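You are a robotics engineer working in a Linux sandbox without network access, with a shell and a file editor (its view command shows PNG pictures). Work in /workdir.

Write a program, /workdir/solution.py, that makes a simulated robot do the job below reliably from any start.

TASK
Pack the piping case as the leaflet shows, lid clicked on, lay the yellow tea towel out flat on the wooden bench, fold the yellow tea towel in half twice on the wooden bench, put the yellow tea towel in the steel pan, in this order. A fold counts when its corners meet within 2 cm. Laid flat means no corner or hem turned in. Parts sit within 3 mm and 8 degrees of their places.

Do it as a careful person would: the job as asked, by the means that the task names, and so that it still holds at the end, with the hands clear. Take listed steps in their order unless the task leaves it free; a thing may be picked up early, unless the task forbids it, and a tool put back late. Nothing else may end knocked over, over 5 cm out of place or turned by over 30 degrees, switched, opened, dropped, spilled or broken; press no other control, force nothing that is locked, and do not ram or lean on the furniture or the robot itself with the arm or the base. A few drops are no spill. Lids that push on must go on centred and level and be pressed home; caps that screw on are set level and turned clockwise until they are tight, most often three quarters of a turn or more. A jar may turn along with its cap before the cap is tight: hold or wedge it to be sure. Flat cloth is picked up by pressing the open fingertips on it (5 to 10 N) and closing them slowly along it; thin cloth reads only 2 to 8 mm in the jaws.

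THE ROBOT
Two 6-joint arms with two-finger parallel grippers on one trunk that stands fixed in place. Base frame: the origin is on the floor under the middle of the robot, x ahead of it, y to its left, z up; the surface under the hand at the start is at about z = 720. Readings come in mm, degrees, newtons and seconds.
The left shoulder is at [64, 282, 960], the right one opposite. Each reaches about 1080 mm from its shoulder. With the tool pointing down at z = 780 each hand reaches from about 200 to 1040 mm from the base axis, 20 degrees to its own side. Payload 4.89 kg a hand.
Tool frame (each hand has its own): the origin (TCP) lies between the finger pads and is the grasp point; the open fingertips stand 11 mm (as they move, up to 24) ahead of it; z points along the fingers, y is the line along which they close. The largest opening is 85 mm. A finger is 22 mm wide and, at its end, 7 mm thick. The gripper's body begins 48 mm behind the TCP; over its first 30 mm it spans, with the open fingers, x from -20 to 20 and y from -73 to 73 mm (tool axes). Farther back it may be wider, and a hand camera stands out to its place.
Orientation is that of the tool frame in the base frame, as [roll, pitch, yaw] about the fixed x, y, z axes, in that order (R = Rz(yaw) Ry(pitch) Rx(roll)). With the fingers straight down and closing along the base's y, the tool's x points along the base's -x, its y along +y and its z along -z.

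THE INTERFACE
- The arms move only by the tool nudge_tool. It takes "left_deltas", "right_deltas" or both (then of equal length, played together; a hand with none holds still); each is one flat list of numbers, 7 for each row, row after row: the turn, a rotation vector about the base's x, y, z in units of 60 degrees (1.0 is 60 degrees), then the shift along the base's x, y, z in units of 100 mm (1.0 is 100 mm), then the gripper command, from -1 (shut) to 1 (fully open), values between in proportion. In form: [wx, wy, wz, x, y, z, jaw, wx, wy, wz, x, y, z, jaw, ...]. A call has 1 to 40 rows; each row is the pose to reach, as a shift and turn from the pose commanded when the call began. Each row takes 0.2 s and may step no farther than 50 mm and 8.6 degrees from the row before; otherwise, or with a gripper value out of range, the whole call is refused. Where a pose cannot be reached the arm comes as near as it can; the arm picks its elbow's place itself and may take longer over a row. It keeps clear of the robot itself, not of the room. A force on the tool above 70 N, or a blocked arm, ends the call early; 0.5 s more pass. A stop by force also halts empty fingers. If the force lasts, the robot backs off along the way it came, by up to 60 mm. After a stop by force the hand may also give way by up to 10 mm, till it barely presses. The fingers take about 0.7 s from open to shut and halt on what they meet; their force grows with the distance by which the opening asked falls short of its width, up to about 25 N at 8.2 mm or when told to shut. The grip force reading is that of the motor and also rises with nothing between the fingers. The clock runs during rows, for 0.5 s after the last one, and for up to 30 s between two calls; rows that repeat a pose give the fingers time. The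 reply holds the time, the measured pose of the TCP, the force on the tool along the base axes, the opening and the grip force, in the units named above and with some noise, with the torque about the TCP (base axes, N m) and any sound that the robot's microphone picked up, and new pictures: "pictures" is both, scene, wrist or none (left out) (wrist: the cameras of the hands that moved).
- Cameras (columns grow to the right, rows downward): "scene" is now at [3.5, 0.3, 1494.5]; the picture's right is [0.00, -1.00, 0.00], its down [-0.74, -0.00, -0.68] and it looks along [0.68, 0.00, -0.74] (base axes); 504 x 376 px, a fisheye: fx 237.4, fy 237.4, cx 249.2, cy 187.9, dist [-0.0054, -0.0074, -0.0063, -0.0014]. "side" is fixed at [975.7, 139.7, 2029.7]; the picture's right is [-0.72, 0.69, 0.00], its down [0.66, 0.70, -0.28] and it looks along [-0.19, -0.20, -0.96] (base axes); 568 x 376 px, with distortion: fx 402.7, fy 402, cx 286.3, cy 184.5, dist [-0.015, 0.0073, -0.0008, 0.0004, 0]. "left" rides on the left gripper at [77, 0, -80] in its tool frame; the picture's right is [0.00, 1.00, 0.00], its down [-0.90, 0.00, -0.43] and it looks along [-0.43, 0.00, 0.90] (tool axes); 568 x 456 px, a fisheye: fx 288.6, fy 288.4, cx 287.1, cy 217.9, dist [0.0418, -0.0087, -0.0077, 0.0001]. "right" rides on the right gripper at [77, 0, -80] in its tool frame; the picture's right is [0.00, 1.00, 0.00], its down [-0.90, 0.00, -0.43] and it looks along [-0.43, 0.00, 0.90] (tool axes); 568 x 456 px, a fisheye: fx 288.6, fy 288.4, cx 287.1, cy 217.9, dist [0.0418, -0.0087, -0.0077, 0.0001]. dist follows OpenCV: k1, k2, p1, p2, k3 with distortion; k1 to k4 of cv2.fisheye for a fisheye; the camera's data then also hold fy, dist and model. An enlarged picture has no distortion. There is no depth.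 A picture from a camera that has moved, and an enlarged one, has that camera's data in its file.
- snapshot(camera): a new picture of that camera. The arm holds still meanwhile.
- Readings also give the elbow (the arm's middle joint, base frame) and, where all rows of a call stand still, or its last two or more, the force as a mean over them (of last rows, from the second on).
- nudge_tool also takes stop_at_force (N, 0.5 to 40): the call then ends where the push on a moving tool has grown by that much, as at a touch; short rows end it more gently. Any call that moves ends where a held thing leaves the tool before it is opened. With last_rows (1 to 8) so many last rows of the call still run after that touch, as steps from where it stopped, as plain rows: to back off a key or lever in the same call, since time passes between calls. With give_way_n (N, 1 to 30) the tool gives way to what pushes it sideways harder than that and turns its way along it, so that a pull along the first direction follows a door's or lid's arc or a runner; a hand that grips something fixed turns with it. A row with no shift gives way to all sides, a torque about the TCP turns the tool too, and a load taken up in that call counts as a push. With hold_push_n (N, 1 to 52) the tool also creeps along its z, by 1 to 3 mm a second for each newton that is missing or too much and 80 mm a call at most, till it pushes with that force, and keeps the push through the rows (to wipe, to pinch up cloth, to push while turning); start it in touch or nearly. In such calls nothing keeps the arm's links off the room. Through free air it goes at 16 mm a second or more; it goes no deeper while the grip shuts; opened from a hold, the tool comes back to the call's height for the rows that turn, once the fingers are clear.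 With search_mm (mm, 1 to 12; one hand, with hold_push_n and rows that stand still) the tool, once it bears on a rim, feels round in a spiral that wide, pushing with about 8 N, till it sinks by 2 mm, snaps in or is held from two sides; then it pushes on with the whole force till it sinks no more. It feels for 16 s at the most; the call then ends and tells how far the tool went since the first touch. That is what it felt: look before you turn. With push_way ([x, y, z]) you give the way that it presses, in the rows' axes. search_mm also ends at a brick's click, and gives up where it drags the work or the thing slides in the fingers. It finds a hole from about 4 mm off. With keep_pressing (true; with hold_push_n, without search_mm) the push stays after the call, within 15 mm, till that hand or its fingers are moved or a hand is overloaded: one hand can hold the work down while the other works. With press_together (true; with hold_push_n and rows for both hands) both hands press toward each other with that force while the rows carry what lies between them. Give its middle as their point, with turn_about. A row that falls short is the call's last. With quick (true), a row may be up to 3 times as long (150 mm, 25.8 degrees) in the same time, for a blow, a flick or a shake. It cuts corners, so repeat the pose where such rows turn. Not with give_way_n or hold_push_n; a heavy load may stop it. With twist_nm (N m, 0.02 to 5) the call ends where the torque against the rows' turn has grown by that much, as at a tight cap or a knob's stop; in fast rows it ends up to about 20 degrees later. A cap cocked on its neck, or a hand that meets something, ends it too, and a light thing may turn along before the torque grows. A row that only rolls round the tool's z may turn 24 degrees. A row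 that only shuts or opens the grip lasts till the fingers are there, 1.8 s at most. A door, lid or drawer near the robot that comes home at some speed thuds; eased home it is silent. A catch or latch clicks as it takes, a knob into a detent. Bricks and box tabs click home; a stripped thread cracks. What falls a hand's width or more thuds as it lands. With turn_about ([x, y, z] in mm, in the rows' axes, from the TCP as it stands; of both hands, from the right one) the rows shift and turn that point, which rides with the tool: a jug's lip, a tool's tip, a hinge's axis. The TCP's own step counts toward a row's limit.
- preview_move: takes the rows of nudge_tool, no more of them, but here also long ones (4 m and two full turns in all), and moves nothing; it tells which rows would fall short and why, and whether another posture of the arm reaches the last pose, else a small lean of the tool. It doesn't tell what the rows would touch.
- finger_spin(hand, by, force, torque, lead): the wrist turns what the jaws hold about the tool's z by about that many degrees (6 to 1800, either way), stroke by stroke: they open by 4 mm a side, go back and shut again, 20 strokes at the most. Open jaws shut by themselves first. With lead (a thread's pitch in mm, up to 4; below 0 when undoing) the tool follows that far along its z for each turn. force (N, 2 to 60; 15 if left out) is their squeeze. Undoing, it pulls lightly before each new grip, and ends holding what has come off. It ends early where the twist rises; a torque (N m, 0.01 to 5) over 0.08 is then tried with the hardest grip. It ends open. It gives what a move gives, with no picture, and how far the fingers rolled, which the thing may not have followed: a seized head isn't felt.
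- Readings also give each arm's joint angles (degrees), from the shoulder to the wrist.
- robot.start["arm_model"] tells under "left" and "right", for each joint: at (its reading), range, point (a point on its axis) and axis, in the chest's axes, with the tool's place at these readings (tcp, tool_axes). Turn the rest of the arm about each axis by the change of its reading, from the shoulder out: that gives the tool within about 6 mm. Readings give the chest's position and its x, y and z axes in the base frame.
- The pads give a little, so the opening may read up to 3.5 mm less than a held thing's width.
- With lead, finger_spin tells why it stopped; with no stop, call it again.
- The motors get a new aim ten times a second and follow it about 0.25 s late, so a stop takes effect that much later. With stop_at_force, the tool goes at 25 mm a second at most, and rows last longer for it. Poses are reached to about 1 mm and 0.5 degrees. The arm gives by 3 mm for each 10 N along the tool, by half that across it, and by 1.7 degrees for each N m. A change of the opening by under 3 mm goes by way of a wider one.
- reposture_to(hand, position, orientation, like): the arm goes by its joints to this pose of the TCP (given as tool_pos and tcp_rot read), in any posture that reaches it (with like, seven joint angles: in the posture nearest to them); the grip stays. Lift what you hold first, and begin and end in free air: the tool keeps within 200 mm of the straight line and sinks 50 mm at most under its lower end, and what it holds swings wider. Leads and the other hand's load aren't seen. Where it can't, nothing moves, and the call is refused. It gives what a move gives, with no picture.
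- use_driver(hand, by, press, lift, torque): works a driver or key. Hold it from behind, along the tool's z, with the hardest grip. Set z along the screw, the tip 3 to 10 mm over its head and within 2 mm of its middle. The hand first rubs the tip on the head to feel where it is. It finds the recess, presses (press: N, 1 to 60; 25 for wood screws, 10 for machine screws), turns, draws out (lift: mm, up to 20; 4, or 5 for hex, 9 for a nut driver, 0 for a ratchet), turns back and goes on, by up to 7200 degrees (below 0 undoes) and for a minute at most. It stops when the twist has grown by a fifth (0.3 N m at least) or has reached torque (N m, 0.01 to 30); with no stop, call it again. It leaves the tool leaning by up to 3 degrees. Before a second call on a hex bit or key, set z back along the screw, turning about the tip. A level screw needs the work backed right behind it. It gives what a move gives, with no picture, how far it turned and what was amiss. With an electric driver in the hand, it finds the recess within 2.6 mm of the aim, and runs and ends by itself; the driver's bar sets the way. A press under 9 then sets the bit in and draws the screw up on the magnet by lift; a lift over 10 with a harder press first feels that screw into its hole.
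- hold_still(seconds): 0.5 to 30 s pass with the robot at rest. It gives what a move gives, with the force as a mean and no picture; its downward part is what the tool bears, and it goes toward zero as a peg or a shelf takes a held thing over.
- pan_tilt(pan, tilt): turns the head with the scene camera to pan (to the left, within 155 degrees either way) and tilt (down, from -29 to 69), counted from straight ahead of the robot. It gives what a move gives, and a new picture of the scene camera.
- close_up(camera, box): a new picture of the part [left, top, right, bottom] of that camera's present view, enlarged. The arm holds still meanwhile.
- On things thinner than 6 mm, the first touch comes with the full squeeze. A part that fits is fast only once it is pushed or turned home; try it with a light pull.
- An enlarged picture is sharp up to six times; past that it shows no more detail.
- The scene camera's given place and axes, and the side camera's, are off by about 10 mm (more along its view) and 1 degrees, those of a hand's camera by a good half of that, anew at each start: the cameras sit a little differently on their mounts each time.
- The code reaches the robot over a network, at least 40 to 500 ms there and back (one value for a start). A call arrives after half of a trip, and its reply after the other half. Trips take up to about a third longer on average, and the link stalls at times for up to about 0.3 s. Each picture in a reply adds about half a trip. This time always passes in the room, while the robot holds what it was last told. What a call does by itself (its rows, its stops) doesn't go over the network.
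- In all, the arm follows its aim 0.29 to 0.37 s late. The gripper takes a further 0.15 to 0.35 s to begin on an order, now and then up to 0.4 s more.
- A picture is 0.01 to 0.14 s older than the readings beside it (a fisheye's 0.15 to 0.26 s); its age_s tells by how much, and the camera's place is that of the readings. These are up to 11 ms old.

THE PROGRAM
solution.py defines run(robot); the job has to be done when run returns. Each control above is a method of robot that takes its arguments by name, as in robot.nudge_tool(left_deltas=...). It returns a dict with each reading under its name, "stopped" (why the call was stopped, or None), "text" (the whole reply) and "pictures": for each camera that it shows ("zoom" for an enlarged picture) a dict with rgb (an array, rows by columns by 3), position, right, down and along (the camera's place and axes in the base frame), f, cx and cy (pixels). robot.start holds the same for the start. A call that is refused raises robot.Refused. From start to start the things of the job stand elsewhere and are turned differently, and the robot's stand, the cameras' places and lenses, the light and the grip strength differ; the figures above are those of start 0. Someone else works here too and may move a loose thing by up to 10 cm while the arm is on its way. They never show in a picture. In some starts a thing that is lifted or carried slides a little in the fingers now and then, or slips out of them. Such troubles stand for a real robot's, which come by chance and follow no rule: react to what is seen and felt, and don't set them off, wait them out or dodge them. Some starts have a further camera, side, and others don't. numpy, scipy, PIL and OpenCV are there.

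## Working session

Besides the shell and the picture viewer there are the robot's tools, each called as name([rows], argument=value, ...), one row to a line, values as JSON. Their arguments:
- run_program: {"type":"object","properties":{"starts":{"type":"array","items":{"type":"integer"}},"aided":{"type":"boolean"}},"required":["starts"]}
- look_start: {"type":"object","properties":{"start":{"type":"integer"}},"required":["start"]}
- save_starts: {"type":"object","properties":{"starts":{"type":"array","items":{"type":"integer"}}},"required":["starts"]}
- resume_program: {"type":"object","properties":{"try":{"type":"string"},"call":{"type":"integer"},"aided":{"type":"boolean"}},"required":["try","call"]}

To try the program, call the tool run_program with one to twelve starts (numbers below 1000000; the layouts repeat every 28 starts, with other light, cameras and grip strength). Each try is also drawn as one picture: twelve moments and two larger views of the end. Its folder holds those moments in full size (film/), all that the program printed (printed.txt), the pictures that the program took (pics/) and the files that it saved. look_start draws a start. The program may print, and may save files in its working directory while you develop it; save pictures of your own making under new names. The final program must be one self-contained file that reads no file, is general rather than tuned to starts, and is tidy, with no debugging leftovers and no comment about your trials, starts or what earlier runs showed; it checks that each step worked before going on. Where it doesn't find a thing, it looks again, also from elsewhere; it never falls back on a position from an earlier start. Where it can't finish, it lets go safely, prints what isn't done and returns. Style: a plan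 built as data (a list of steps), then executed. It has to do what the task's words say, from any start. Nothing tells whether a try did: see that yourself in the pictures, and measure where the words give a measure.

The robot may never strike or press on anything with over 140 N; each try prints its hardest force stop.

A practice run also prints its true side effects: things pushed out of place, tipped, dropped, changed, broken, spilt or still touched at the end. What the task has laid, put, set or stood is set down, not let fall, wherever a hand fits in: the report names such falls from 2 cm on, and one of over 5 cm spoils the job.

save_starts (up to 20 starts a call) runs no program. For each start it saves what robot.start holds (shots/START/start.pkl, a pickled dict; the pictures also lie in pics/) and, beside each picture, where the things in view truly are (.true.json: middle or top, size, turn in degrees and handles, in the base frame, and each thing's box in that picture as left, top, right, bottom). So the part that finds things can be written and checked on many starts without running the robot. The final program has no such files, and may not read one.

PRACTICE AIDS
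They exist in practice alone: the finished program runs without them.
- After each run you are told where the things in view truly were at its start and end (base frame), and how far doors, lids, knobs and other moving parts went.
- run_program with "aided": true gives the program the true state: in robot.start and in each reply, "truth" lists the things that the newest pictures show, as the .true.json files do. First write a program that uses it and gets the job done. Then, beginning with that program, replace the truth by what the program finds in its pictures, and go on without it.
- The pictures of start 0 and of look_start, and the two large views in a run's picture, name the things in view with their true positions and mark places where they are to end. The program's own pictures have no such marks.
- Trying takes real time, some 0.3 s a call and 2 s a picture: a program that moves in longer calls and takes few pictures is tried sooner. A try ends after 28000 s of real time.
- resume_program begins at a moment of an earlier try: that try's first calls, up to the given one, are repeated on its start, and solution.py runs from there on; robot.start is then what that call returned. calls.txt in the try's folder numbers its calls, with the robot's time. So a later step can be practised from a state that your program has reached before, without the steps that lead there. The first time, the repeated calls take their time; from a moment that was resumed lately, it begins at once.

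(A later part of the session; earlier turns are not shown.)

```bash
cd /workdir; cat /tmp/snap/L.txt | cut -c1-120| grep -v ' OK '; cat /tmp/snap/B.txt | cut -c1-120 | grep -v ' OK '; ls runs/024_start56; for s in 56 64; do echo "#### $s"; awk '/lay the towel out flat/{f=1} f' runs/024_start$s/log.txt | grep -v '  box\|  plan\|CORNERS\|HEMS' | cut -c1-200 | sed 's/d01,32,03,12,02,13//; s/np.float64//g' | head -150; done
```

```text
2 Failed(the towel does not lie flat) in lay_flat cpu86 move773 gap6 clear19 costs [57 272 0 59 2 57 272 0 59 2 57 272 0
7 Failed(the towel does not lie flat) in lay_flat cpu142 move679 gap-71 clear19 costs [66 16 64 20 64 20 64 20 64 20 64 
22 Failed(the towel does not lie flat) in lay_flat cpu11 move16 gap328 clear64 costs [] ["TROUBLE Unreachable(no corner 
26 Unreachable(the hands have no way to take the towel) in fold_once cpu15 move109 gap34 clear7 costs [78 180 372] []
22 Failed(the towel does not lie flat) in lay_flat cpu14 move16 gap328 clear64 costs [] ["TROUBLE Unreachable(no corner 
26 Unreachable(the hands have no way to take the towel) in fold_once cpu30 move109 gap34 clear7 costs [78 231 375] []
calls.txt
film
film.png
log.txt
pics
printed.txt
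shots.jsonl
solution.py
#### 56
===== lay the towel out flat
#232 t434 r531 nudge  l17 [389.2, 590.6, 1129.8] F[0.3, 0.3, 0.0] w35.6 g0.0 
#233 t439 r534 nudge  r20 [770.5, -58.5, 1070.6] F[-0.2, 0.6, 0.5] w85.4 g0.0 
#234 t0 r536 snaps right  taken:
TRUTH watch open 0.29 top 788.0 corners [[742, -10, 721], [664, -95, 721], [774, -170, 721], [873, 30, 721]]  [115, 223, 137, 133, 163, 244]
FLAT? [201.  89. 235. 188.] needs [164. 205. 199. 139.] blunt 43 wavy 43 area 0.308 room 62 1.0
SCHEME 42 {'right': ([843, 5, 721], 33)} [182.  16.] -30  130.0 0 {'r': [0, 0, 0, 0, 0, 0, 0, 0, 0, 0, 12, 12]}
#235 t444 r541 nudge  r9 [842.2, 5.6, 827.2] F[0.3, -0.4, 0.3] w48.4 g0.0 
#236 t0 r542 snaps right  taken:
  shift [2. 6. 0.] 1.7 1.0 39
#237 t446 r544 nudge  r5 [844.7, 9.8, 759.9] F[0.3, -0.1, 0.6] w48.4 g0.1 
#238 t448 r547 nudge  r7 [845.1, 10.9, 743.3] F[-0.8, 0.4, 0.7] w48.4 g0.8 stopped in row 7 (right hand): the force on the tool changed
#239 t452 r556 nudge  r9 [845.5, 10.9, 745.7] F[-0.17, 0.14, 7.66] w8.4 g1.4 
#240 t454 r559 nudge  r1 [845.7, 11.0, 745.6] F[-0.8, -0.2, 6.8] w2.4 g14.0 
#241 t455 r563 nudge  r1 [845.7, 10.7, 745.7] F[0.0, 0.2, 3.2] w3.1 g0.6 
#242 t457 r567 nudge  r1 [845.8, 10.6, 745.7] F[-0.18, -0.46, 3.9] w1.9 g24.8 
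  PINCH right 0 1.9 24.8
#243 t462 r580 nudge  r22 [568.6, -27.7, 1254.5] F[-0.48, -0.2, -0.35] w1.9 g24.8 
#244 t467 r593 nudge  r22 [988.9, -281.1, 876.1] F[0.3, 0.1, 0.5] w1.9 g24.4 
#245 t473 r608 nudge  l23 [694.1, -107.4, 959.8] F[0.1, -0.2, -0.7] w85.2 g0.1 
#246 t0 r610 snaps left  taken:
TRUTH watch open 0.47 top 861.0 corners [[852, -177, 721], [579, -126, 724], [788, -153, 725], [1027, -283, 842]]  [278, 296, 238, 211, 68, 489]
ENDS [([-40, -79], 0.5), ([35, -149], 2.2)]
SCHEME 64 {'left': ([609, -143, 721], 150)} [206.  16.] -180  120.0 431 {'r': [12, 12, 24, 12, 0, 0, 0, 0, 0, 0, 0, 0], 'l': [0, 0, 0, 0, 0, 0, 0, 0, 0, 0, 0, 0]}
#247 t478 r626 nudge  l7 [609.4, -142.1, 827.8] F[-0.9, -0.6, 0.0] w48.3 g0.1 
#248 t0 r628 snaps left  taken:
  shift [0. 0. 0.] 1.8 1.0 37
#249 t480 r632 nudge  l5 [608.9, -143.1, 759.1] F[-0.7, 0.0, 0.6] w48.3 g0.1 
#250 t482 r636 nudge  l7 [608.3, -142.4, 743.0] F[0.7, -0.5, 1.0] w48.3 g0.7 stopped in row 7 (left hand): the force on the tool changed 
#251 t486 r645 nudge  l9 [608.7, -143.4, 745.7] F[-0.06, -0.14, 7.69] w7.6 g1.0 
#252 t487 r647 nudge  l1 [608.6, -143.1, 745.6] F[-1.2, -1.3, 6.5] w1.7 g16.7 
#253 t489 r651 nudge  l1 [608.4, -143.0, 745.7] F[0.1, -1.1, 4.5] w4.6 g2.5 
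#254 t490 r654 nudge  l1 [608.8, -143.4, 745.7] F[0.1, 0.14, 4.04] w2.4 g25.1 
  PINCH left 0 2.4 25.1
#255 t496 r668 nudge  l20 [747.4, 133.3, 1004.1] F[0.31, 0.03, -0.13] w2.1 g24.4 r20 [742.6, -287.6, 1006.1] F[-0.45, 0.05, -0.29] w1.9 g24.6 
#256 t498 r673 nudge  l6 [747.8, 146.3, 1004.2] F[-0.7, -0.3, 1.0] w2.1 g24.4 r6 [742.1, -301.3, 1006.0] F[0.6, 1.1, -0.2] w1.9 g24.4 
  span 448 expected 431
#257 t499 r676 nudge  l2 [747.8, 145.2, 1004.9] F[-0.1, -0.8, -0.2] w2.1 g24.6 r2 [741.9, -300.3, 1005.8] F[-0.2, 0.2, -0.7] w1.9 g24.2 
#258 t502 r685 nudge  l12 [528.7, 148.5, 864.2] F[0.4, -0.1, -0.2] w2.1 g24.8 r12 [521.2, -297.6, 864.3] F[-0.6, -0.2, -0.3] w1.9 g25.2 
#259 t505 r692 nudge  l4 [528.8, 148.5, 864.1] F[-0.01, -0.04, -0.15] w46.1 g0.1 
#260 t506 r695 nudge  l2 [528.5, 148.6, 894.5] F[-0.2, -0.6, -0.2] w46.1 g0.0 
#261 t509 r702 nudge  l11 [668.2, -113.9, 955.1] F[0.6, 0.1, 0.2] w85.2 g0.0 
#262 t0 r704 snaps left  taken:
TRUTH watch open 0.46 top 851.0 corners [[687, -173, 728], [510, 140, 721], [657, -14, 723], [525, -326, 820]]  [360, 352, 241, 213, 162, 477]
NEXT right [([-12, 97], 0.5, 238, np.float32(7.8)), ([17, -63], 0.5, 337, np.float32(1.8))]
SCHEME 44 {'left': ([650, -168, 721], -9)} [22. -0.] 0 edge 7.0 231 {'r': [0, 0, 0, 0, 0, 0, 0, 0, 0, 0, 0], 'l': [0, 0, 0, 0, 0, 0, 0, 0, 0, 0, 0]}
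#263 t521 r737 nudge  l23 [649.3, -167.4, 826.5] F[-0.4, 0.9, 0.2] w47.9 g0.1 
#264 t0 r739 snaps left  taken:
  shift [2. 0. 0.] 1.9 1.0 37
#265 t523 r743 nudge  l5 [651.0, -167.3, 760.0] F[0.9, 0.6, -0.1] w47.9 g0.1 
#266 t525 r747 nudge  l7 [652.2, -168.0, 743.1] F[0.0, -0.2, 1.1] w48.5 g0.8 stopped in row 7 (left hand): the force on the tool changed 
#267 t530 r759 nudge  l9 [652.0, -168.7, 746.0] F[0.12, 0.47, 7.29] w7.4 g1.6 
#268 t532 r762 nudge  l1 [651.9, -168.8, 745.9] F[-2.5, 0.5, 5.7] w2.5 g18.9 
  PINCH left 0 2.5 18.9
#269 t537 r779 nudge  l21 [429.6, 15.4, 1144.6] F[-0.16, 0.06, -0.05] w1.7 g18.5 r21 [427.6, -193.0, 1148.3] F[-0.16, 0.34, 0.18] w1.9 g24.5 
#270 t540 r787 nudge  l28 [430.0, 34.2, 1144.4] F[0.2, -2.5, -0.8] w1.7 g19.1 r28 [427.6, -212.9, 1147.3] F[-0.3, 1.6, -0.9] w1.9 g24.4 stopped in row 10 (left hand): the force on the tool changed
  span 247 expected 231
#271 t541 r790 nudge  l2 [430.4, 33.2, 1148.0] F[0.0, -0.2, 0.0] w1.7 g19.5 r2 [426.7, -211.8, 1148.5] F[0.7, 0.7, -0.1] w1.9 g24.9 
#272 t547 r809 nudge  l25 [856.6, 26.8, 748.6] F[0.0, -1.2, -0.3] w1.7 g19.2 r25 [852.6, -218.0, 749.6] F[0.4, 1.0, 0.3] w1.9 g24.6 
#273 t548 r812 nudge  l5 [856.7, 27.3, 746.3] F[-0.3, -1.7, 0.1] w1.7 g19.0 stopped in row 3 (left hand): the force on the tool changed 
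#274 t551 r820 nudge  l10 [867.4, 37.6, 743.2] F[-1.9, -0.9, 2.4] w46.1 g0.3 
#275 t552 r823 nudge  l1 [867.4, 37.6, 743.2] F[-0.77, -0.81, 2.38] w46.1 g0.6 
#276 t554 r827 nudge  r5 [852.5, -217.4, 746.3] F[0.1, 0.5, 0.6] w1.9 g25.0 stopped in row 4 (right hand): the force on the tool changed
#277 t556 r834 nudge  r10 [863.2, -228.3, 742.7] F[-1.8, 0.8, 4.1] w46.0 g0.0 
#278 t557 r837 nudge  r1 [863.2, -228.4, 742.7] F[-1.07, 0.33, 3.93] w46.0 g0.6 
#279 t559 r840 nudge  l4 [867.2, 37.6, 743.5] F[-0.11, -0.23, 0.34] w46.1 g0.1 r4 [863.2, -228.4, 742.7] F[-1.13, 0.43, 4.18] w46.0 g0.0 
#280 t561 r845 nudge  l7 [866.9, 37.4, 840.1] F[-0.1, -0.3, 0.1] w46.1 g0.0 r7 [862.7, -228.6, 838.3] F[0.4, 0.6, 0.1] w46.0 g0.1 
#281 t567 r848 nudge  l25 [390.6, 590.2, 1129.6] F[0.5, 0.7, 0.4] w46.1 g0.1 
#282 t570 r851 nudge  r13 [743.4, -67.7, 1064.2] F[-0.3, 0.3, -0.3] w84.5 g0.2 
#283 t0 r852 snaps right  taken:
TRUTH watch open 0.86 top 745.0 corners [[894, 50, 721], [481, 53, 722], [484, -182, 721], [879, -246, 722]]  [413, 400, 296, 235, 471, 498]
FLAT? [406. 296. 409. 275.] needs [29.  9. 11. 28.] blunt 7 wavy 12 area 0.923 room 9 1.0
#284 t575 r856 nudge  r13 [496.3, -202.9, 790.4] F[0.8, -0.2, 0.0] w12.5 g0.0 
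#285 t576 r857 nudge  r4 [496.6, -202.5, 757.4] F[0.0, -0.2, -0.8] w0.0 g17.9 
#286 t578 r861 nudge  r6 [496.9, -202.6, 746.8] F[-0.6, 1.0, 2.3] w0.0 g18.7 stopped in row 5 (right hand): the force on the tool changed
#287 t581 r870 nudge  r11 [501.2, -232.4, 746.6] F[-0.3, 1.5, 5.2] w0.0 g17.8 
#288 t583 r873 nudge  r4 [501.3, -232.7, 770.0] F[-0.4, 0.3, 0.8] w0.0 g17.7 
#289 t584 r874 nudge  r1 [501.1, -232.6, 804.9] F[1.0, -0.3, -0.8] w11.8 g0.0 
#290 t588 r877 nudge  r13 [734.5, -64.9, 1066.6] F[0.0, -0.5, -0.3] w85.2 g0.0 
#291 t0 r878 snaps right  taken:
TRUTH watch open 0.87 top 746.0 corners [[882, 52, 721], [469, 25, 722], [487, -212, 721], [880, -247, 723]]  [414, 395, 299, 238, 475, 493]
FLAT? [398. 296. 416. 280.] needs [22.  7. 15. 28.] blunt 6 wavy 19 area 0.926 room -8 1.0
#292 t592 r881 nudge  r12 [486.1, 7.2, 789.8] F[-0.6, 0.3, 0.0] w12.2 g0.1 
#293 t593 r882 nudge  r4 [486.1, 7.5, 757.5] F[0.1, -0.9, 0.4] w0.0 g18.7 
#294 t595 r885 nudge  r6 [486.3, 7.4, 745.8] F[0.3, -0.8, 1.0] w0.0 g19.3 stopped in row 6 (right hand): the force on the tool changed
#295 t598 r891 nudge  r10 [500.6, 31.7, 745.6] F[0.0, -0.9, 3.8] w0.0 g18.8 
#296 t599 r894 nudge  r4 [501.1, 32.0, 769.5] F[-0.2, -0.3, 0.3] w0.0 g18.7 
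#297 t601 r895 nudge  r1 [501.1, 31.8, 804.2] F[0.2, -0.2, -0.4] w12.0 g0.0 
#298 t604 r897 nudge  r12 [730.3, -76.1, 1065.9] F[-0.5, -0.9, -0.3] w84.9 g0.1 
#299 t0 r899 snaps right  taken:
TRUTH watch open 0.88 top 744.0 corners [[884, 52, 721], [483, 49, 722], [482, -188, 721], [879, -247, 722]]  [401, 401, 299, 237, 468, 494]
FLAT? [407. 298. 399. 277.] needs [27.  8.  8. 23.] blunt 5 wavy 14 area 0.925 room 9 1.0
#300 t608 r902 nudge  r12 [494.1, -210.3, 789.8] F[-0.4, 1.5, 0.7] w12.3 g0.0 
#301 t610 r903 nudge  r4 [494.2, -210.4, 757.2] F[-0.2, -0.3, -0.9] w0.0 g19.4 
#302 t612 r906 nudge  r6 [494.4, -210.3, 746.7] F[-1.5, -0.8, 2.8] w0.0 g19.8 stopped in row 5 (right hand): the force on the tool changed
#303 t614 r914 nudge  r10 [500.5, -238.0, 746.5] F[-0.2, 1.4, 4.7] w0.0 g19.6 
#304 t616 r918 nudge  r4 [499.8, -238.1, 770.2] F[0.4, 0.1, 0.5] w0.0 g19.8 
#305 t618 r919 nudge  r1 [499.9, -238.3, 805.5] F[-0.9, -0.8, -0.2] w12.2 g0.1 
#306 t621 r922 nudge  r13 [733.0, -68.1, 1066.1] F[0.1, 0.2, -0.1] w85.3 g0.0 
#307 t0 r923 snaps right  taken:
TRUTH watch open 0.87 top 745.0 corners [[877, 52, 721], [465, 18, 722], [487, -217, 721], [878, -249, 723]]  [413, 392, 301, 236, 474, 492]
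FLAT? [401. 299. 412. 279.] needs [22.  5. 10. 26.] blunt 5 wavy 23 area 0.934 room -10 1.0
SCHEME 42 {'right': ([492, -5, 721], 139)} [182.  16.] -30  130.0 0 {'r': [0, 0, 0, 0, 0, 0, 0, 0, 0, 0, 0, 0, 0, 0, 12, 12]}
#308 t627 r929 nudge  r18 [492.2, -5.8, 827.3] F[0.2, -0.9, 0.4] w48.5 g0.0 
#309 t0 r931 snaps right  taken:
  shift [0. 2. 0.] 1.8 1.0 37
#310 t629 r932 nudge  r5 [491.6, -3.3, 759.5] F[-0.4, -0.5, -0.2] w48.5 g0.0 
#311 t632 r935 nudge  r7 [491.8, -3.0, 743.0] F[-0.7, -0.6, 1.9] w48.5 g0.6 stopped in row 7 (right hand): the force on the tool changed
#312 t634 r941 nudge  r9 [492.1, -3.2, 745.8] F[-0.21, -0.37, 8.33] w8.3 g0.7 
#313 t636 r945 nudge  r1 [492.3, -3.2, 745.7] F[1.5, 1.1, 7.2] w2.6 g25.1 
  PINCH right 0 2.6 25.1
#314 t644 r964 nudge  r32 [579.3, -35.2, 1233.6] F[0.1, 0.4, -0.2] w2.1 g24.9 
#315 t645 r968 nudge  r5 [568.7, -27.3, 1254.1] F[0.15, 0.05, -0.37] w2.1 g24.5 
#316 t651 r981 nudge  r22 [988.8, -281.8, 876.7] F[0.3, 0.5, 0.4] w2.1 g24.8 
#317 t656 r995 nudge  l23 [694.0, -106.7, 960.7] F[0.9, 0.0, 0.6] w84.9 g0.0 
#318 t0 r996 snaps left  taken:
TRUTH watch open 0.49 top 864.0 corners [[767, -117, 721], [1013, -299, 839], [830, -206, 721], [602, -85, 722]]  [328, 258, 168, 237, 109, 478]
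ENDS [([-42, -33], 0.7)]
SCHEME 64 {'left': ([630, -103, 721], 148)} [206.  16.] -180  120.0 431 {'r': [12, 12, 24, 12, 0, 0, 0, 0, 0, 0, 0, 0], 'l': [0, 0, 0, 0, 0, 0, 0, 0, 0, 0, 0, 0]}
#319 t662 r1014 nudge  l7 [630.3, -102.7, 826.3] F[-0.4, -0.3, 0.2] w48.0 g0.0 
#320 t0 r1015 snaps left  taken:
  shift [0. 0. 0.] 1.7 1.0 37
#321 t664 r1020 nudge  l5 [629.1, -103.7, 760.7] F[0.4, 0.4, 0.1] w48.0 g0.0 
#322 t666 r1026 nudge  l7 [630.2, -103.7, 743.0] F[0.2, 1.2, 1.6] w48.0 g0.0 stopped in row 7 (left hand): the force on the tool changed 
#323 t670 r1037 nudge  l9 [630.4, -102.7, 745.6] F[0.23, 0.06, 7.62] w8.4 g1.9 
#324 t672 r1041 nudge  l1 [630.2, -103.2, 745.5] F[0.8, 0.4, 6.7] w1.8 g14.4 
#325 t673 r1044 nudge  l1 [630.0, -102.8, 745.6] F[0.7, -0.8, 5.3] w2.8 g0.8 
#326 t675 r1048 nudge  l1 [629.7, -103.4, 745.7] F[0.81, -0.23, 5.3] w2.0 g24.8 
  PINCH left 0 2.0 24.8
#327 t680 r1064 nudge  l20 [746.7, 130.6, 1003.2] F[-0.01, 0.09, -0.06] w1.6 g24.8 r20 [742.4, -285.6, 1005.5] F[-0.4, 0.01, -0.11] w2.1 g24.9 
#328 t682 r1068 nudge  l7 [748.1, 147.2, 1002.9] F[1.2, -1.7, -0.7] w1.6 g24.9 r7 [742.6, -301.8, 1006.3] F[0.2, 1.1, 0.1] w2.1 g25.3 
  span 449 expected 431
#329 t683 r1070 nudge  l2 [747.8, 146.3, 1006.0] F[-1.2, -1.2, 1.2] w1.6 g24.5 r2 [741.6, -301.8, 1005.3] F[0.4, 0.2, -0.4] w2.1 g24.9 
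#330 t686 r1077 nudge  l12 [529.2, 149.0, 864.1] F[-0.4, 0.7, -1.2] w1.6 g24.5 r12 [522.3, -298.2, 864.1] F[0.7, 0.1, -0.3] w2.1 g24.8 
#331 t689 r1082 nudge  l4 [529.2, 149.0, 864.0] F[0.15, -0.08, 0.01] w45.5 g0.0 
#332 t690 r1084 nudge  l2 [529.3, 149.1, 894.8] F[-0.6, 0.1, -0.1] w45.5 g0.0 
#333 t693 r1090 nudge  l11 [666.9, -113.1, 953.4] F[0.1, -0.5, -0.4] w85.0 g0.1 
#334 t0 r1091 snaps left  taken:
TRUTH watch open 0.46 top 853.0 corners [[656, -16, 732], [516, -321, 822], [692, -176, 721], [500, 143, 721]]  [347, 372, 223, 249, 164, 475]
NEXT right [([-17, 100], 0.4, 239, np.float32(11.8)), ([21, -61], 0.6, 334, np.float32(2.2))]
SCHEME 47 {'left': ([654, -171, 721], -9)} [22. 24.] 0 edge 7.0 231 {'r': [0, 0, 0, 0, 0, 0, 0, 0, 0, 0, 0], 'l': [0, 0, 12, 12, 12, 0, 0, 0, 0, 0, 0]}
#335 t702 r1113 nudge  l8 [653.9, -170.8, 827.6] F[-1.0, -0.3, 0.5] w48.2 g0.0 
#336 t0 r1114 snaps left  taken:
  shift [2. 0. 0.] 1.8 1.0 37
#337 t704 r1118 nudge  l5 [656.8, -171.4, 759.9] F[0.3, -0.3, 0.2] w48.2 g0.1 
#338 t706 r1122 nudge  l7 [657.0, -171.8, 743.2] F[-0.5, 0.0, 1.7] w48.2 g0.5 stopped in row 7 (left hand): the force on the tool changed 
#339 t709 r1130 nudge  l9 [656.5, -171.2, 745.8] F[-0.03, 0.36, 7.55] w8.0 g1.7 
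#340 t711 r1133 nudge  l1 [656.1, -170.7, 745.7] F[0.2, 0.2, 7.0] w2.3 g15.7 
#341 t712 r1137 nudge  l1 [656.4, -170.7, 745.8] F[-0.5, -0.8, 4.1] w3.9 g1.2 
#342 t714 r1140 nudge  l1 [656.6, -170.9, 745.8] F[-0.26, 0.42, 4.09] w2.5 g24.9 
#### 64
===== lay the towel out flat
#250 t576 r739 nudge  l16 [391.2, 589.2, 1130.0] F[0.2, 0.3, 0.3] w35.1 g0.2 
#251 t581 r743 nudge  r19 [797.1, -122.8, 1070.7] F[0.6, 0.6, -0.3] w85.1 g0.1 
#252 t0 r744 snaps right  taken:
TRUTH watch open 0.26 top 786.0 corners [[749, -97, 721], [711, -195, 736], [740, -181, 766], [854, -2, 721]]  [106, 217, 142, 44, 96, 241]
FLAT? [169. 101. 206. 213.] needs [198. 199. 209. 154.] blunt 42 wavy 42 area 0.276 room -2 1.0
SCHEME 64 {'right': ([838, -36, 721], 65)} [117.  48.] -90  130.0 0 {'r': [0, 0, 0, 0, 0, 0, 12, 12, 24, 24, 12, 0, 0, 0, 0]}
#253 t586 r750 nudge  r9 [838.6, -36.6, 826.8] F[-0.9, 0.6, -0.1] w48.5 g0.0 
#254 t0 r752 snaps right  taken:
  shift [2. 2. 0.] 1.8 1.0 38
#255 t590 r754 nudge  r5 [839.5, -35.2, 760.5] F[0.3, -0.3, -0.7] w48.5 g0.1 
#256 t592 r758 nudge  r7 [839.5, -34.0, 742.9] F[-0.6, -0.4, 1.3] w48.5 g0.0 stopped in row 7 (right hand): the force on the tool changed
#257 t597 r771 nudge  r9 [841.0, -34.4, 745.8] F[-0.15, 0.03, 7.41] w7.0 g1.6 
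#258 t598 r776 nudge  r1 [841.0, -34.3, 745.7] F[0.6, -0.5, 6.5] w2.0 g33.6 
  PINCH right 0 2.0 33.6
#259 t606 r802 nudge  r34 [679.7, 55.1, 1252.6] F[0.19, 0.06, -0.18] w2.0 g33.2 
#260 t612 r817 nudge  r22 [691.6, -439.5, 873.9] F[-0.2, 0.6, -0.2] w2.0 g33.5 
#261 t618 r832 nudge  l23 [708.7, -84.2, 959.8] F[-0.5, 0.2, 0.2] w85.1 g0.0 
#262 t0 r835 snaps left  taken:
TRUTH watch open 0.44 top 861.0 corners [[717, -217, 721], [608, -9, 724], [712, -211, 721], [678, -465, 834]]  [235, 280, 275, 227, 8, 474]
ENDS [([188, 130], 2.8), ([-31, -83], 0.7)]
SCHEME 50 {'left': ([613, -45, 721], 98)} [205.  32.] 180  120.0 431 {'r': [0, 0, 0, 0, 0, 0, 0, 0, 0, 0, 0], 'l': [0, 0, 0, 0, 0, 0, 0, 0, 0, 0, 0]}
#263 t625 r858 nudge  l9 [613.2, -44.8, 827.3] F[0.5, 0.0, 0.2] w48.3 g0.1 
#264 t0 r861 snaps left  taken:
  shift [0. 2. 0.] 1.7 1.0 38
#265 t628 r866 nudge  l5 [612.9, -42.1, 759.8] F[0.3, -0.6, -0.3] w48.3 g0.0 
#266 t630 r872 nudge  l7 [613.0, -43.1, 743.3] F[0.3, 0.2, 1.0] w48.3 g0.2 stopped in row 7 (left hand): the force on the tool changed 
#267 t635 r885 nudge  l9 [614.7, -43.5, 746.0] F[0.25, -0.08, 7.49] w5.9 g1.4 
#268 t637 r889 nudge  l1 [614.7, -43.6, 745.8] F[0.4, -0.2, 6.3] w2.0 g37.9 
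  PINCH left 0 2.0 37.9
#269 t642 r903 nudge  l19 [846.2, 151.5, 1002.9] F[0.47, -0.16, 0.02] w2.0 g37.9 r19 [848.9, -261.5, 1005.3] F[0.23, 0.62, 0.17] w2.0 g32.6 
#270 t645 r910 nudge  l8 [846.8, 169.5, 1002.1] F[0.0, 0.0, -0.1] w2.0 g38.1 r8 [848.7, -280.5, 1005.7] F[-0.5, 0.1, 0.3] w2.0 g33.2 
  span 450 expected 431
#271 t646 r915 nudge  l2 [848.0, 169.0, 1005.9] F[0.5, -0.7, -0.7] w2.0 g38.0 r2 [849.1, -279.4, 1005.3] F[-0.4, 0.5, -0.6] w2.0 g33.9 
#272 t650 r926 nudge  l12 [629.2, 168.5, 864.3] F[-0.1, -0.1, 0.5] w2.0 g37.9 r12 [628.3, -278.8, 863.8] F[0.1, 1.9, 1.1] w2.0 g33.5 
#273 t653 r935 nudge  l4 [629.3, 168.6, 864.4] F[0.02, -0.23, 0.01] w45.8 g0.1 
#274 t654 r938 nudge  l2 [629.3, 168.7, 893.9] F[0.3, -0.7, -0.5] w45.8 g0.1 
#275 t658 r946 nudge  l11 [746.1, -69.5, 960.8] F[-0.2, -0.4, 0.0] w85.2 g0.0 
#276 t0 r949 snaps left  taken:
TRUTH watch open 0.43 top 852.0 corners [[786, -148, 721], [654, 148, 721], [745, 13, 721], [615, -304, 824]]  [324, 358, 253, 163, 166, 465]
NEXT right [([-7, 93], 0.7, 236, np.float32(17.8)), ([34, -69], 2.0, 336, np.float32(5.4))]
SCHEME 105 {'left': ([749, -145, 721], -7)} [21. 16.] 0 edge 7.0 231 {'r': [1, 0, 0, 0, 0, 0, 0, 0, 0, 0, 12], 'l': [0, 0, 12, 12, 12, 12, 12, 12, 12, 12, 24]}
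#277 t666 r971 nudge  l7 [749.4, -144.5, 826.1] F[-0.3, -1.0, -0.2] w48.0 g0.1 
#278 t0 r974 snaps left  taken:
  shift [2. 0. 0.] 1.7 1.0 37
#279 t669 r980 nudge  l5 [751.7, -145.0, 761.3] F[0.4, -0.5, 0.9] w48.0 g0.0 
#280 t672 r986 nudge  l7 [751.6, -144.5, 743.1] F[-1.4, 0.1, 1.7] w48.0 g0.3 stopped in row 7 (left hand): the force on the tool changed 
#281 t675 r995 nudge  l9 [752.2, -144.6, 745.9] F[0.15, 0.52, 8.0] w7.5 g1.9 
#282 t677 r1001 nudge  l1 [752.1, -144.8, 745.7] F[-0.8, 0.7, 8.8] w2.6 g27.4 
  PINCH left 0 2.6 27.4
#283 t683 r1020 nudge  l21 [528.0, 36.6, 1143.6] F[-0.01, 0.19, -0.32] w2.1 g27.7 r21 [532.3, -175.3, 1148.2] F[-0.3, -0.05, -0.33] w2.0 g33.1 
#284 t686 r1027 nudge  l28 [527.3, 55.8, 1144.1] F[0.7, -0.9, 0.4] w2.1 g27.5 r28 [532.5, -196.1, 1148.0] F[-1.0, 2.0, -0.3] w2.0 g33.6 stopped in row 10 (left hand): the force on the tool changed
  span 248 expected 231
#285 t688 r1034 nudge  l5 [532.8, 51.6, 1147.9] F[-0.4, -1.6, 0.5] w2.1 g27.3 r5 [533.3, -194.9, 1148.4] F[0.1, 0.5, -0.6] w2.0 g33.5 
#286 t696 r1060 nudge  l26 [948.7, 51.4, 758.7] F[0.0, -1.2, -0.9] w2.1 g27.4 r26 [953.9, -190.8, 751.0] F[1.0, 0.5, 2.1] w2.0 g33.8 
#287 t698 r1069 nudge  l5 [948.8, 51.1, 748.2] F[-0.9, -0.3, 1.5] w2.1 g27.5 stopped in row 5 (left hand): the force on the tool changed 
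#288 t701 r1080 nudge  l10 [959.0, 61.9, 749.0] F[0.2, -0.5, 3.3] w46.6 g0.4 
#289 t702 r1085 nudge  l1 [959.0, 61.9, 749.0] F[-1.12, -0.53, 3.17] w46.6 g0.7 
#290 t704 r1091 nudge  r5 [953.4, -190.8, 749.3] F[-0.4, 0.2, 0.6] w2.0 g33.6 stopped in row 3 (right hand): the force on the tool changed
#291 t707 r1098 nudge  r10 [964.2, -200.9, 744.7] F[-0.8, 1.7, 4.1] w45.9 g0.0 
#292 t709 r1101 nudge  r1 [964.2, -200.9, 744.7] F[-0.91, 1.0, 3.81] w45.9 g0.5 
#293 t711 r1105 nudge  l4 [958.7, 61.9, 749.7] F[0.13, -0.52, 2.37] w46.2 g0.1 r4 [964.2, -200.9, 744.7] F[-0.62, 0.89, 3.74] w45.9 g0.1 
#294 t714 r1109 nudge  l7 [959.2, 62.1, 839.3] F[0.2, 0.5, -1.1] w46.2 g0.1 r7 [964.2, -200.8, 838.4] F[-0.6, -0.7, 0.3] w45.9 g0.2 
#295 t719 r1114 nudge  l24 [389.9, 590.4, 1129.9] F[-0.5, -0.3, -0.1] w46.2 g0.1 
#296 t724 r1117 nudge  r13 [760.3, -89.1, 1066.5] F[0.0, 0.0, -1.0] w84.9 g0.0 
#297 t0 r1119 snaps right  taken:
#298 t727 r1120 nudge  r5 [740.4, -93.4, 1066.6] F[1.6, -0.4, -0.5] w84.9 g0.0 
#299 t0 r1122 snaps right  taken:
TRUTH watch open 0.87 top 743.0 corners [[996, 75, 728], [584, 76, 724], [586, -160, 721], [967, -235, 721]]  [412, 388, 311, 236, 473, 493]
FLAT? [384. 307. 411. 275.] needs [25. 17.  0. 30.] blunt 5 wavy 24 area 0.909 room 9 1.0
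#300 t732 r1126 nudge  r11 [603.1, 56.7, 789.7] F[-0.7, 0.2, -0.4] w11.5 g0.1 
#301 t734 r1128 nudge  r4 [603.3, 56.6, 757.1] F[0.8, -1.0, 0.4] w0.0 g30.9 
#302 t736 r1131 nudge  r6 [603.3, 56.7, 745.6] F[0.1, -0.3, 2.6] w0.0 g31.1 stopped in row 5 (right hand): the force on the tool changed
#303 t739 r1139 nudge  r11 [615.0, 85.1, 745.5] F[0.5, -2.0, 2.8] w0.0 g31.6 
#304 t741 r1143 nudge  r4 [614.8, 85.0, 768.9] F[0.5, -0.6, -0.6] w0.0 g31.2 
#305 t743 r1145 nudge  r1 [614.9, 85.4, 804.5] F[-0.6, -0.6, -1.1] w12.2 g0.0 
#306 t747 r1147 nudge  r11 [791.2, -57.6, 1070.6] F[-0.2, -0.3, 0.2] w85.3 g0.0 
#307 t0 r1149 snaps right  taken:
TRUTH watch open 0.88 top 741.0 corners [[1000, 70, 732], [596, 104, 723], [579, -134, 721], [961, -233, 721]]  [406, 395, 306, 239, 468, 497]
FLAT? [393. 308. 406. 276.] needs [25.  9.  0. 26.] blunt 7 wavy 21 area 0.916 room -2 1.0
#308 t751 r1152 nudge  r12 [614.3, 82.0, 791.5] F[-0.1, 0.3, 0.3] w11.9 g0.1 
#309 t753 r1154 nudge  r4 [615.6, 83.6, 758.9] F[-0.2, 0.4, -0.1] w0.0 g30.4 
#310 t755 r1157 nudge  r6 [614.9, 83.7, 747.0] F[0.3, -0.1, 1.5] w0.0 g30.4 stopped in row 5 (right hand): the force on the tool changed
#311 t759 r1166 nudge  r10 [625.6, 108.6, 747.0] F[-1.1, -0.9, 4.0] w0.0 g30.3 
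#312 t761 r1170 nudge  r4 [626.1, 108.7, 769.9] F[-0.1, 0.8, -0.1] w0.0 g29.6 
#313 t763 r1172 nudge  r1 [626.1, 108.9, 805.4] F[0.3, -0.5, 0.3] w11.9 g0.0 
#314 t766 r1175 nudge  r11 [750.8, -73.1, 1067.4] F[-0.2, -0.2, -0.6] w85.2 g0.0 
#315 t0 r1177 snaps right  taken:
#316 t769 r1179 nudge  r5 [731.6, -62.9, 1067.1] F[-0.1, 0.4, 0.0] w85.2 g0.1 
#317 t0 r1181 snaps right  taken:
TRUTH watch open 0.88 top 740.0 corners [[1008, 66, 733], [609, 129, 723], [574, -106, 721], [950, -233, 721]]  [404, 397, 305, 238, 467, 497]
FLAT? [394. 304. 405. 276.] needs [25.  7.  2. 26.] blunt 7 wavy 19 area 0.912 room -10 1.0
SCHEME 242 {'right': ([975, 47, 721], 35), 'left': ([629, 100, 721], 126)} [ 222. -120.] 90  7.0 329 {'l': [0, 0, 0, 12, 12, 12, 12, 12, 0, 0, 0], 'r': [30, 36, 24, 24, 24, 24, 24, 24, 24, 24, 24]}
#318 t777 r1190 nudge  r11 [971.2, 44.8, 830.4] F[0.6, -0.9, 0.7] w48.4 g0.1 
#319 t0 r1191 snaps right  taken:
  shift [6. 4. 0.] 1.7 1.0 41
#320 t780 r1193 nudge  r5 [979.2, 48.7, 762.1] F[0.6, 0.6, -0.8] w48.4 g0.0 
#321 t782 r1196 nudge  r7 [979.2, 49.5, 745.2] F[-0.5, 0.5, 2.0] w48.4 g0.3 stopped in row 7 (right hand): the force on the tool changed
#322 t788 r1208 nudge  r9 [979.0, 47.8, 747.8] F[0.5, -0.85, 7.16] w5.6 g0.9 
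#323 t789 r1211 nudge  r1 [979.0, 47.7, 747.7] F[0.7, -0.5, 7.1] w2.8 g38.7 
  PINCH right 0 2.8 38.7
#324 t794 r1222 nudge  l18 [629.1, 99.8, 827.9] F[-0.1, 0.9, 0.7] w48.5 g0.2 
#325 t0 r1224 snaps left  taken:
  shift [2. 2. 0.] 1.7 1.0 37
#326 t797 r1230 nudge  l5 [631.5, 102.7, 760.0] F[-0.4, 0.2, -0.5] w48.5 g0.0 
#327 t799 r1236 nudge  l7 [631.3, 101.5, 742.9] F[0.8, 0.6, 1.9] w48.5 g0.2 stopped in row 7 (left hand): the force on the tool changed 
#328 t803 r1244 nudge  l9 [632.7, 101.6, 745.9] F[0.89, -0.2, 8.05] w7.9 g1.6 
#329 t805 r1249 nudge  l1 [633.4, 101.7, 745.7] F[4.0, -2.3, 8.0] w2.0 g26.1 
  PINCH left 0 2.0 26.1
#330 t810 r1263 nudge  l18 [632.7, -231.6, 1042.6] F[0.48, -0.32, -0.38] w2.0 g25.9 r18 [947.1, -242.2, 1046.4] F[-0.11, -0.33, -0.16] w2.8 g38.7 
#331 t812 r1269 nudge  l5 [621.2, -231.9, 1041.9] F[0.7, -0.3, 0.1] w2.0 g25.9 r5 [958.9, -243.2, 1047.0] F[-0.7, -0.5, -0.7] w2.8 g38.6 
  span 347 expected 329
#332 t813 r1273 nudge  l2 [622.6, -233.0, 1046.0] F[0.1, 1.0, 0.8] w2.0 g26.4 r2 [958.7, -242.4, 1047.1] F[-0.4, -0.1, -0.1] w2.8 g38.0 
#333 t818 r1285 nudge  l15 [622.6, 58.3, 749.7] F[-0.1, -0.4, 0.0] w2.0 g26.0 r15 [956.2, 52.1, 755.0] F[0.0, -0.1, -0.2] w2.8 g39.0 
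#334 t819 r1289 nudge  l5 [622.6, 57.5, 746.6] F[1.2, -0.8, 0.9] w2.0 g25.9 stopped in row 3 (left hand): the force on the tool changed 
#335 t823 r1297 nudge  l10 [612.0, 68.1, 743.3] F[-0.1, 0.9, 2.9] w46.5 g0.1 
#336 t824 r1300 nudge  l1 [612.1, 68.1, 743.3] F[0.01, 0.31, 3.55] w46.5 g0.2 
#337 t826 r1305 nudge  r5 [955.8, 52.4, 747.6] F[0.6, 0.6, 0.7] w2.8 g38.9 stopped in row 5 (right hand): the force on the tool changed
#338 t830 r1312 nudge  r10 [966.9, 62.6, 747.4] F[0.1, 0.2, 3.7] w46.5 g0.0 
#339 t831 r1314 nudge  r1 [967.0, 62.5, 747.4] F[-0.31, -0.66, 3.63] w46.5 g0.4 
#340 t833 r1317 nudge  l4 [612.0, 68.0, 743.6] F[0.18, 0.03, 0.57] w46.5 g0.1 r4 [967.0, 62.5, 747.4] F[-0.51, -0.83, 3.38] w46.5 g0.2 
#341 t836 r1320 nudge  l7 [612.3, 68.1, 838.8] F[-0.5, 1.0, -0.3] w46.5 g0.1 r7 [966.7, 62.6, 838.0] F[0.9, -0.1, 0.0] w46.5 g0.1 
#342 t840 r1323 nudge  l18 [389.5, 590.2, 1131.4] F[-0.2, -0.2, 0.7] w46.5 g0.1 
#343 t844 r1325 nudge  r11 [757.9, -71.1, 1066.5] F[-0.6, -0.3, 0.3] w85.2 g0.0 
#344 t0 r1327 snaps right  taken:
#345 t847 r1328 nudge  r5 [750.8, -105.9, 1066.0] F[-0.5, 0.1, 0.3] w85.2 g0.0 
#346 t0 r1329 snaps right  taken:
TRUTH watch open 0.89 top 754.0 corners [[990, 77, 741], [591, 82, 723], [584, -185, 723], [991, -222, 722]]  [399, 409, 300, 267, 484, 502]
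FLAT? [403. 306. 405. 273.] needs [29.  0.  0. 28.] blunt 23 wavy 23 area 0.941 room 26 1.0
#347 t852 r1333 nudge  r11 [604.4, -171.7, 790.2] F[0.6, 0.5, 0.4] w12.4 g0.1 
#348 t854 r1334 nudge  r4 [604.2, -172.7, 757.5] F[0.6, -0.1, 0.1] w0.0 g31.6 
#349 t856 r1337 nudge  r6 [604.6, -172.0, 745.7] F[-0.7, 0.4, 1.8] w0.0 g31.2 stopped in row 5 (right hand): the force on the tool changed
#350 t859 r1344 nudge  r11 [606.8, -202.6, 745.5] F[0.2, 1.1, 2.6] w0.0 g31.3 
#351 t861 r1348 nudge  r4 [607.4, -203.0, 768.9] F[0.1, 0.0, -0.1] w0.0 g30.9 
#352 t863 r1350 nudge  r1 [606.6, -202.9, 804.2] F[-0.5, 0.1, -0.4] w12.2 g0.1 
#353 t866 r1352 nudge  r11 [759.0, -88.5, 1067.9] F[-0.4, 0.8, 0.7] w85.4 g0.0 
#354 t0 r1353 snaps right  taken:
#355 t869 r1356 nudge  r5 [750.2, -117.5, 1066.9] F[-0.9, 0.8, -0.4] w85.4 g0.0 
#356 t0 r1357 snaps right  taken:
TRUTH watch open 0.93 top 743.0 corners [[989, 77, 741], [584, 71, 724], [584, -226, 721], [991, -222, 722]]  [405, 407, 300, 297, 506, 501]
FLAT? [402. 306. 411. 299.] needs [ 0.  6.  0. 10.] blunt 6 wavy 19 area 0.976 room 17 1.0
#357 t874 r1361 nudge  r11 [603.1, 54.4, 790.1] F[0.1, 0.0, 0.5] w11.7 g0.0 
#358 t876 r1362 nudge  r4 [602.9, 54.1, 756.2] F[-0.2, 0.2, 0.2] w0.1 g31.2 
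#359 t878 r1364 nudge  r6 [603.3, 54.1, 745.6] F[0.3, 0.4, 1.1] w0.1 g31.5 stopped in row 5 (right hand): the force on the tool changed
#360 t881 r1370 nudge  r7 [606.5, 65.3, 745.6] F[0.2, -0.3, 3.5] w0.1 g31.2 
#361 t883 r1374 nudge  r4 [606.2, 65.5, 768.9] F[0.0, -1.0, -0.6] w0.1 g31.8 
#362 t885 r1376 nudge  r1 [605.7, 65.3, 803.2] F[-0.6, -0.3, -0.2] w12.3 g0.2 
#363 t888 r1378 nudge  r11 [795.7, -69.4, 1071.5] F[0.1, 0.3, -0.3] w85.3 g0.0 
#364 t0 r1380 snaps right  taken:
#365 t892 r1382 nudge  r7 [739.8, -126.0, 1066.2] F[-0.1, -0.4, -0.6] w85.3 g0.1 
```

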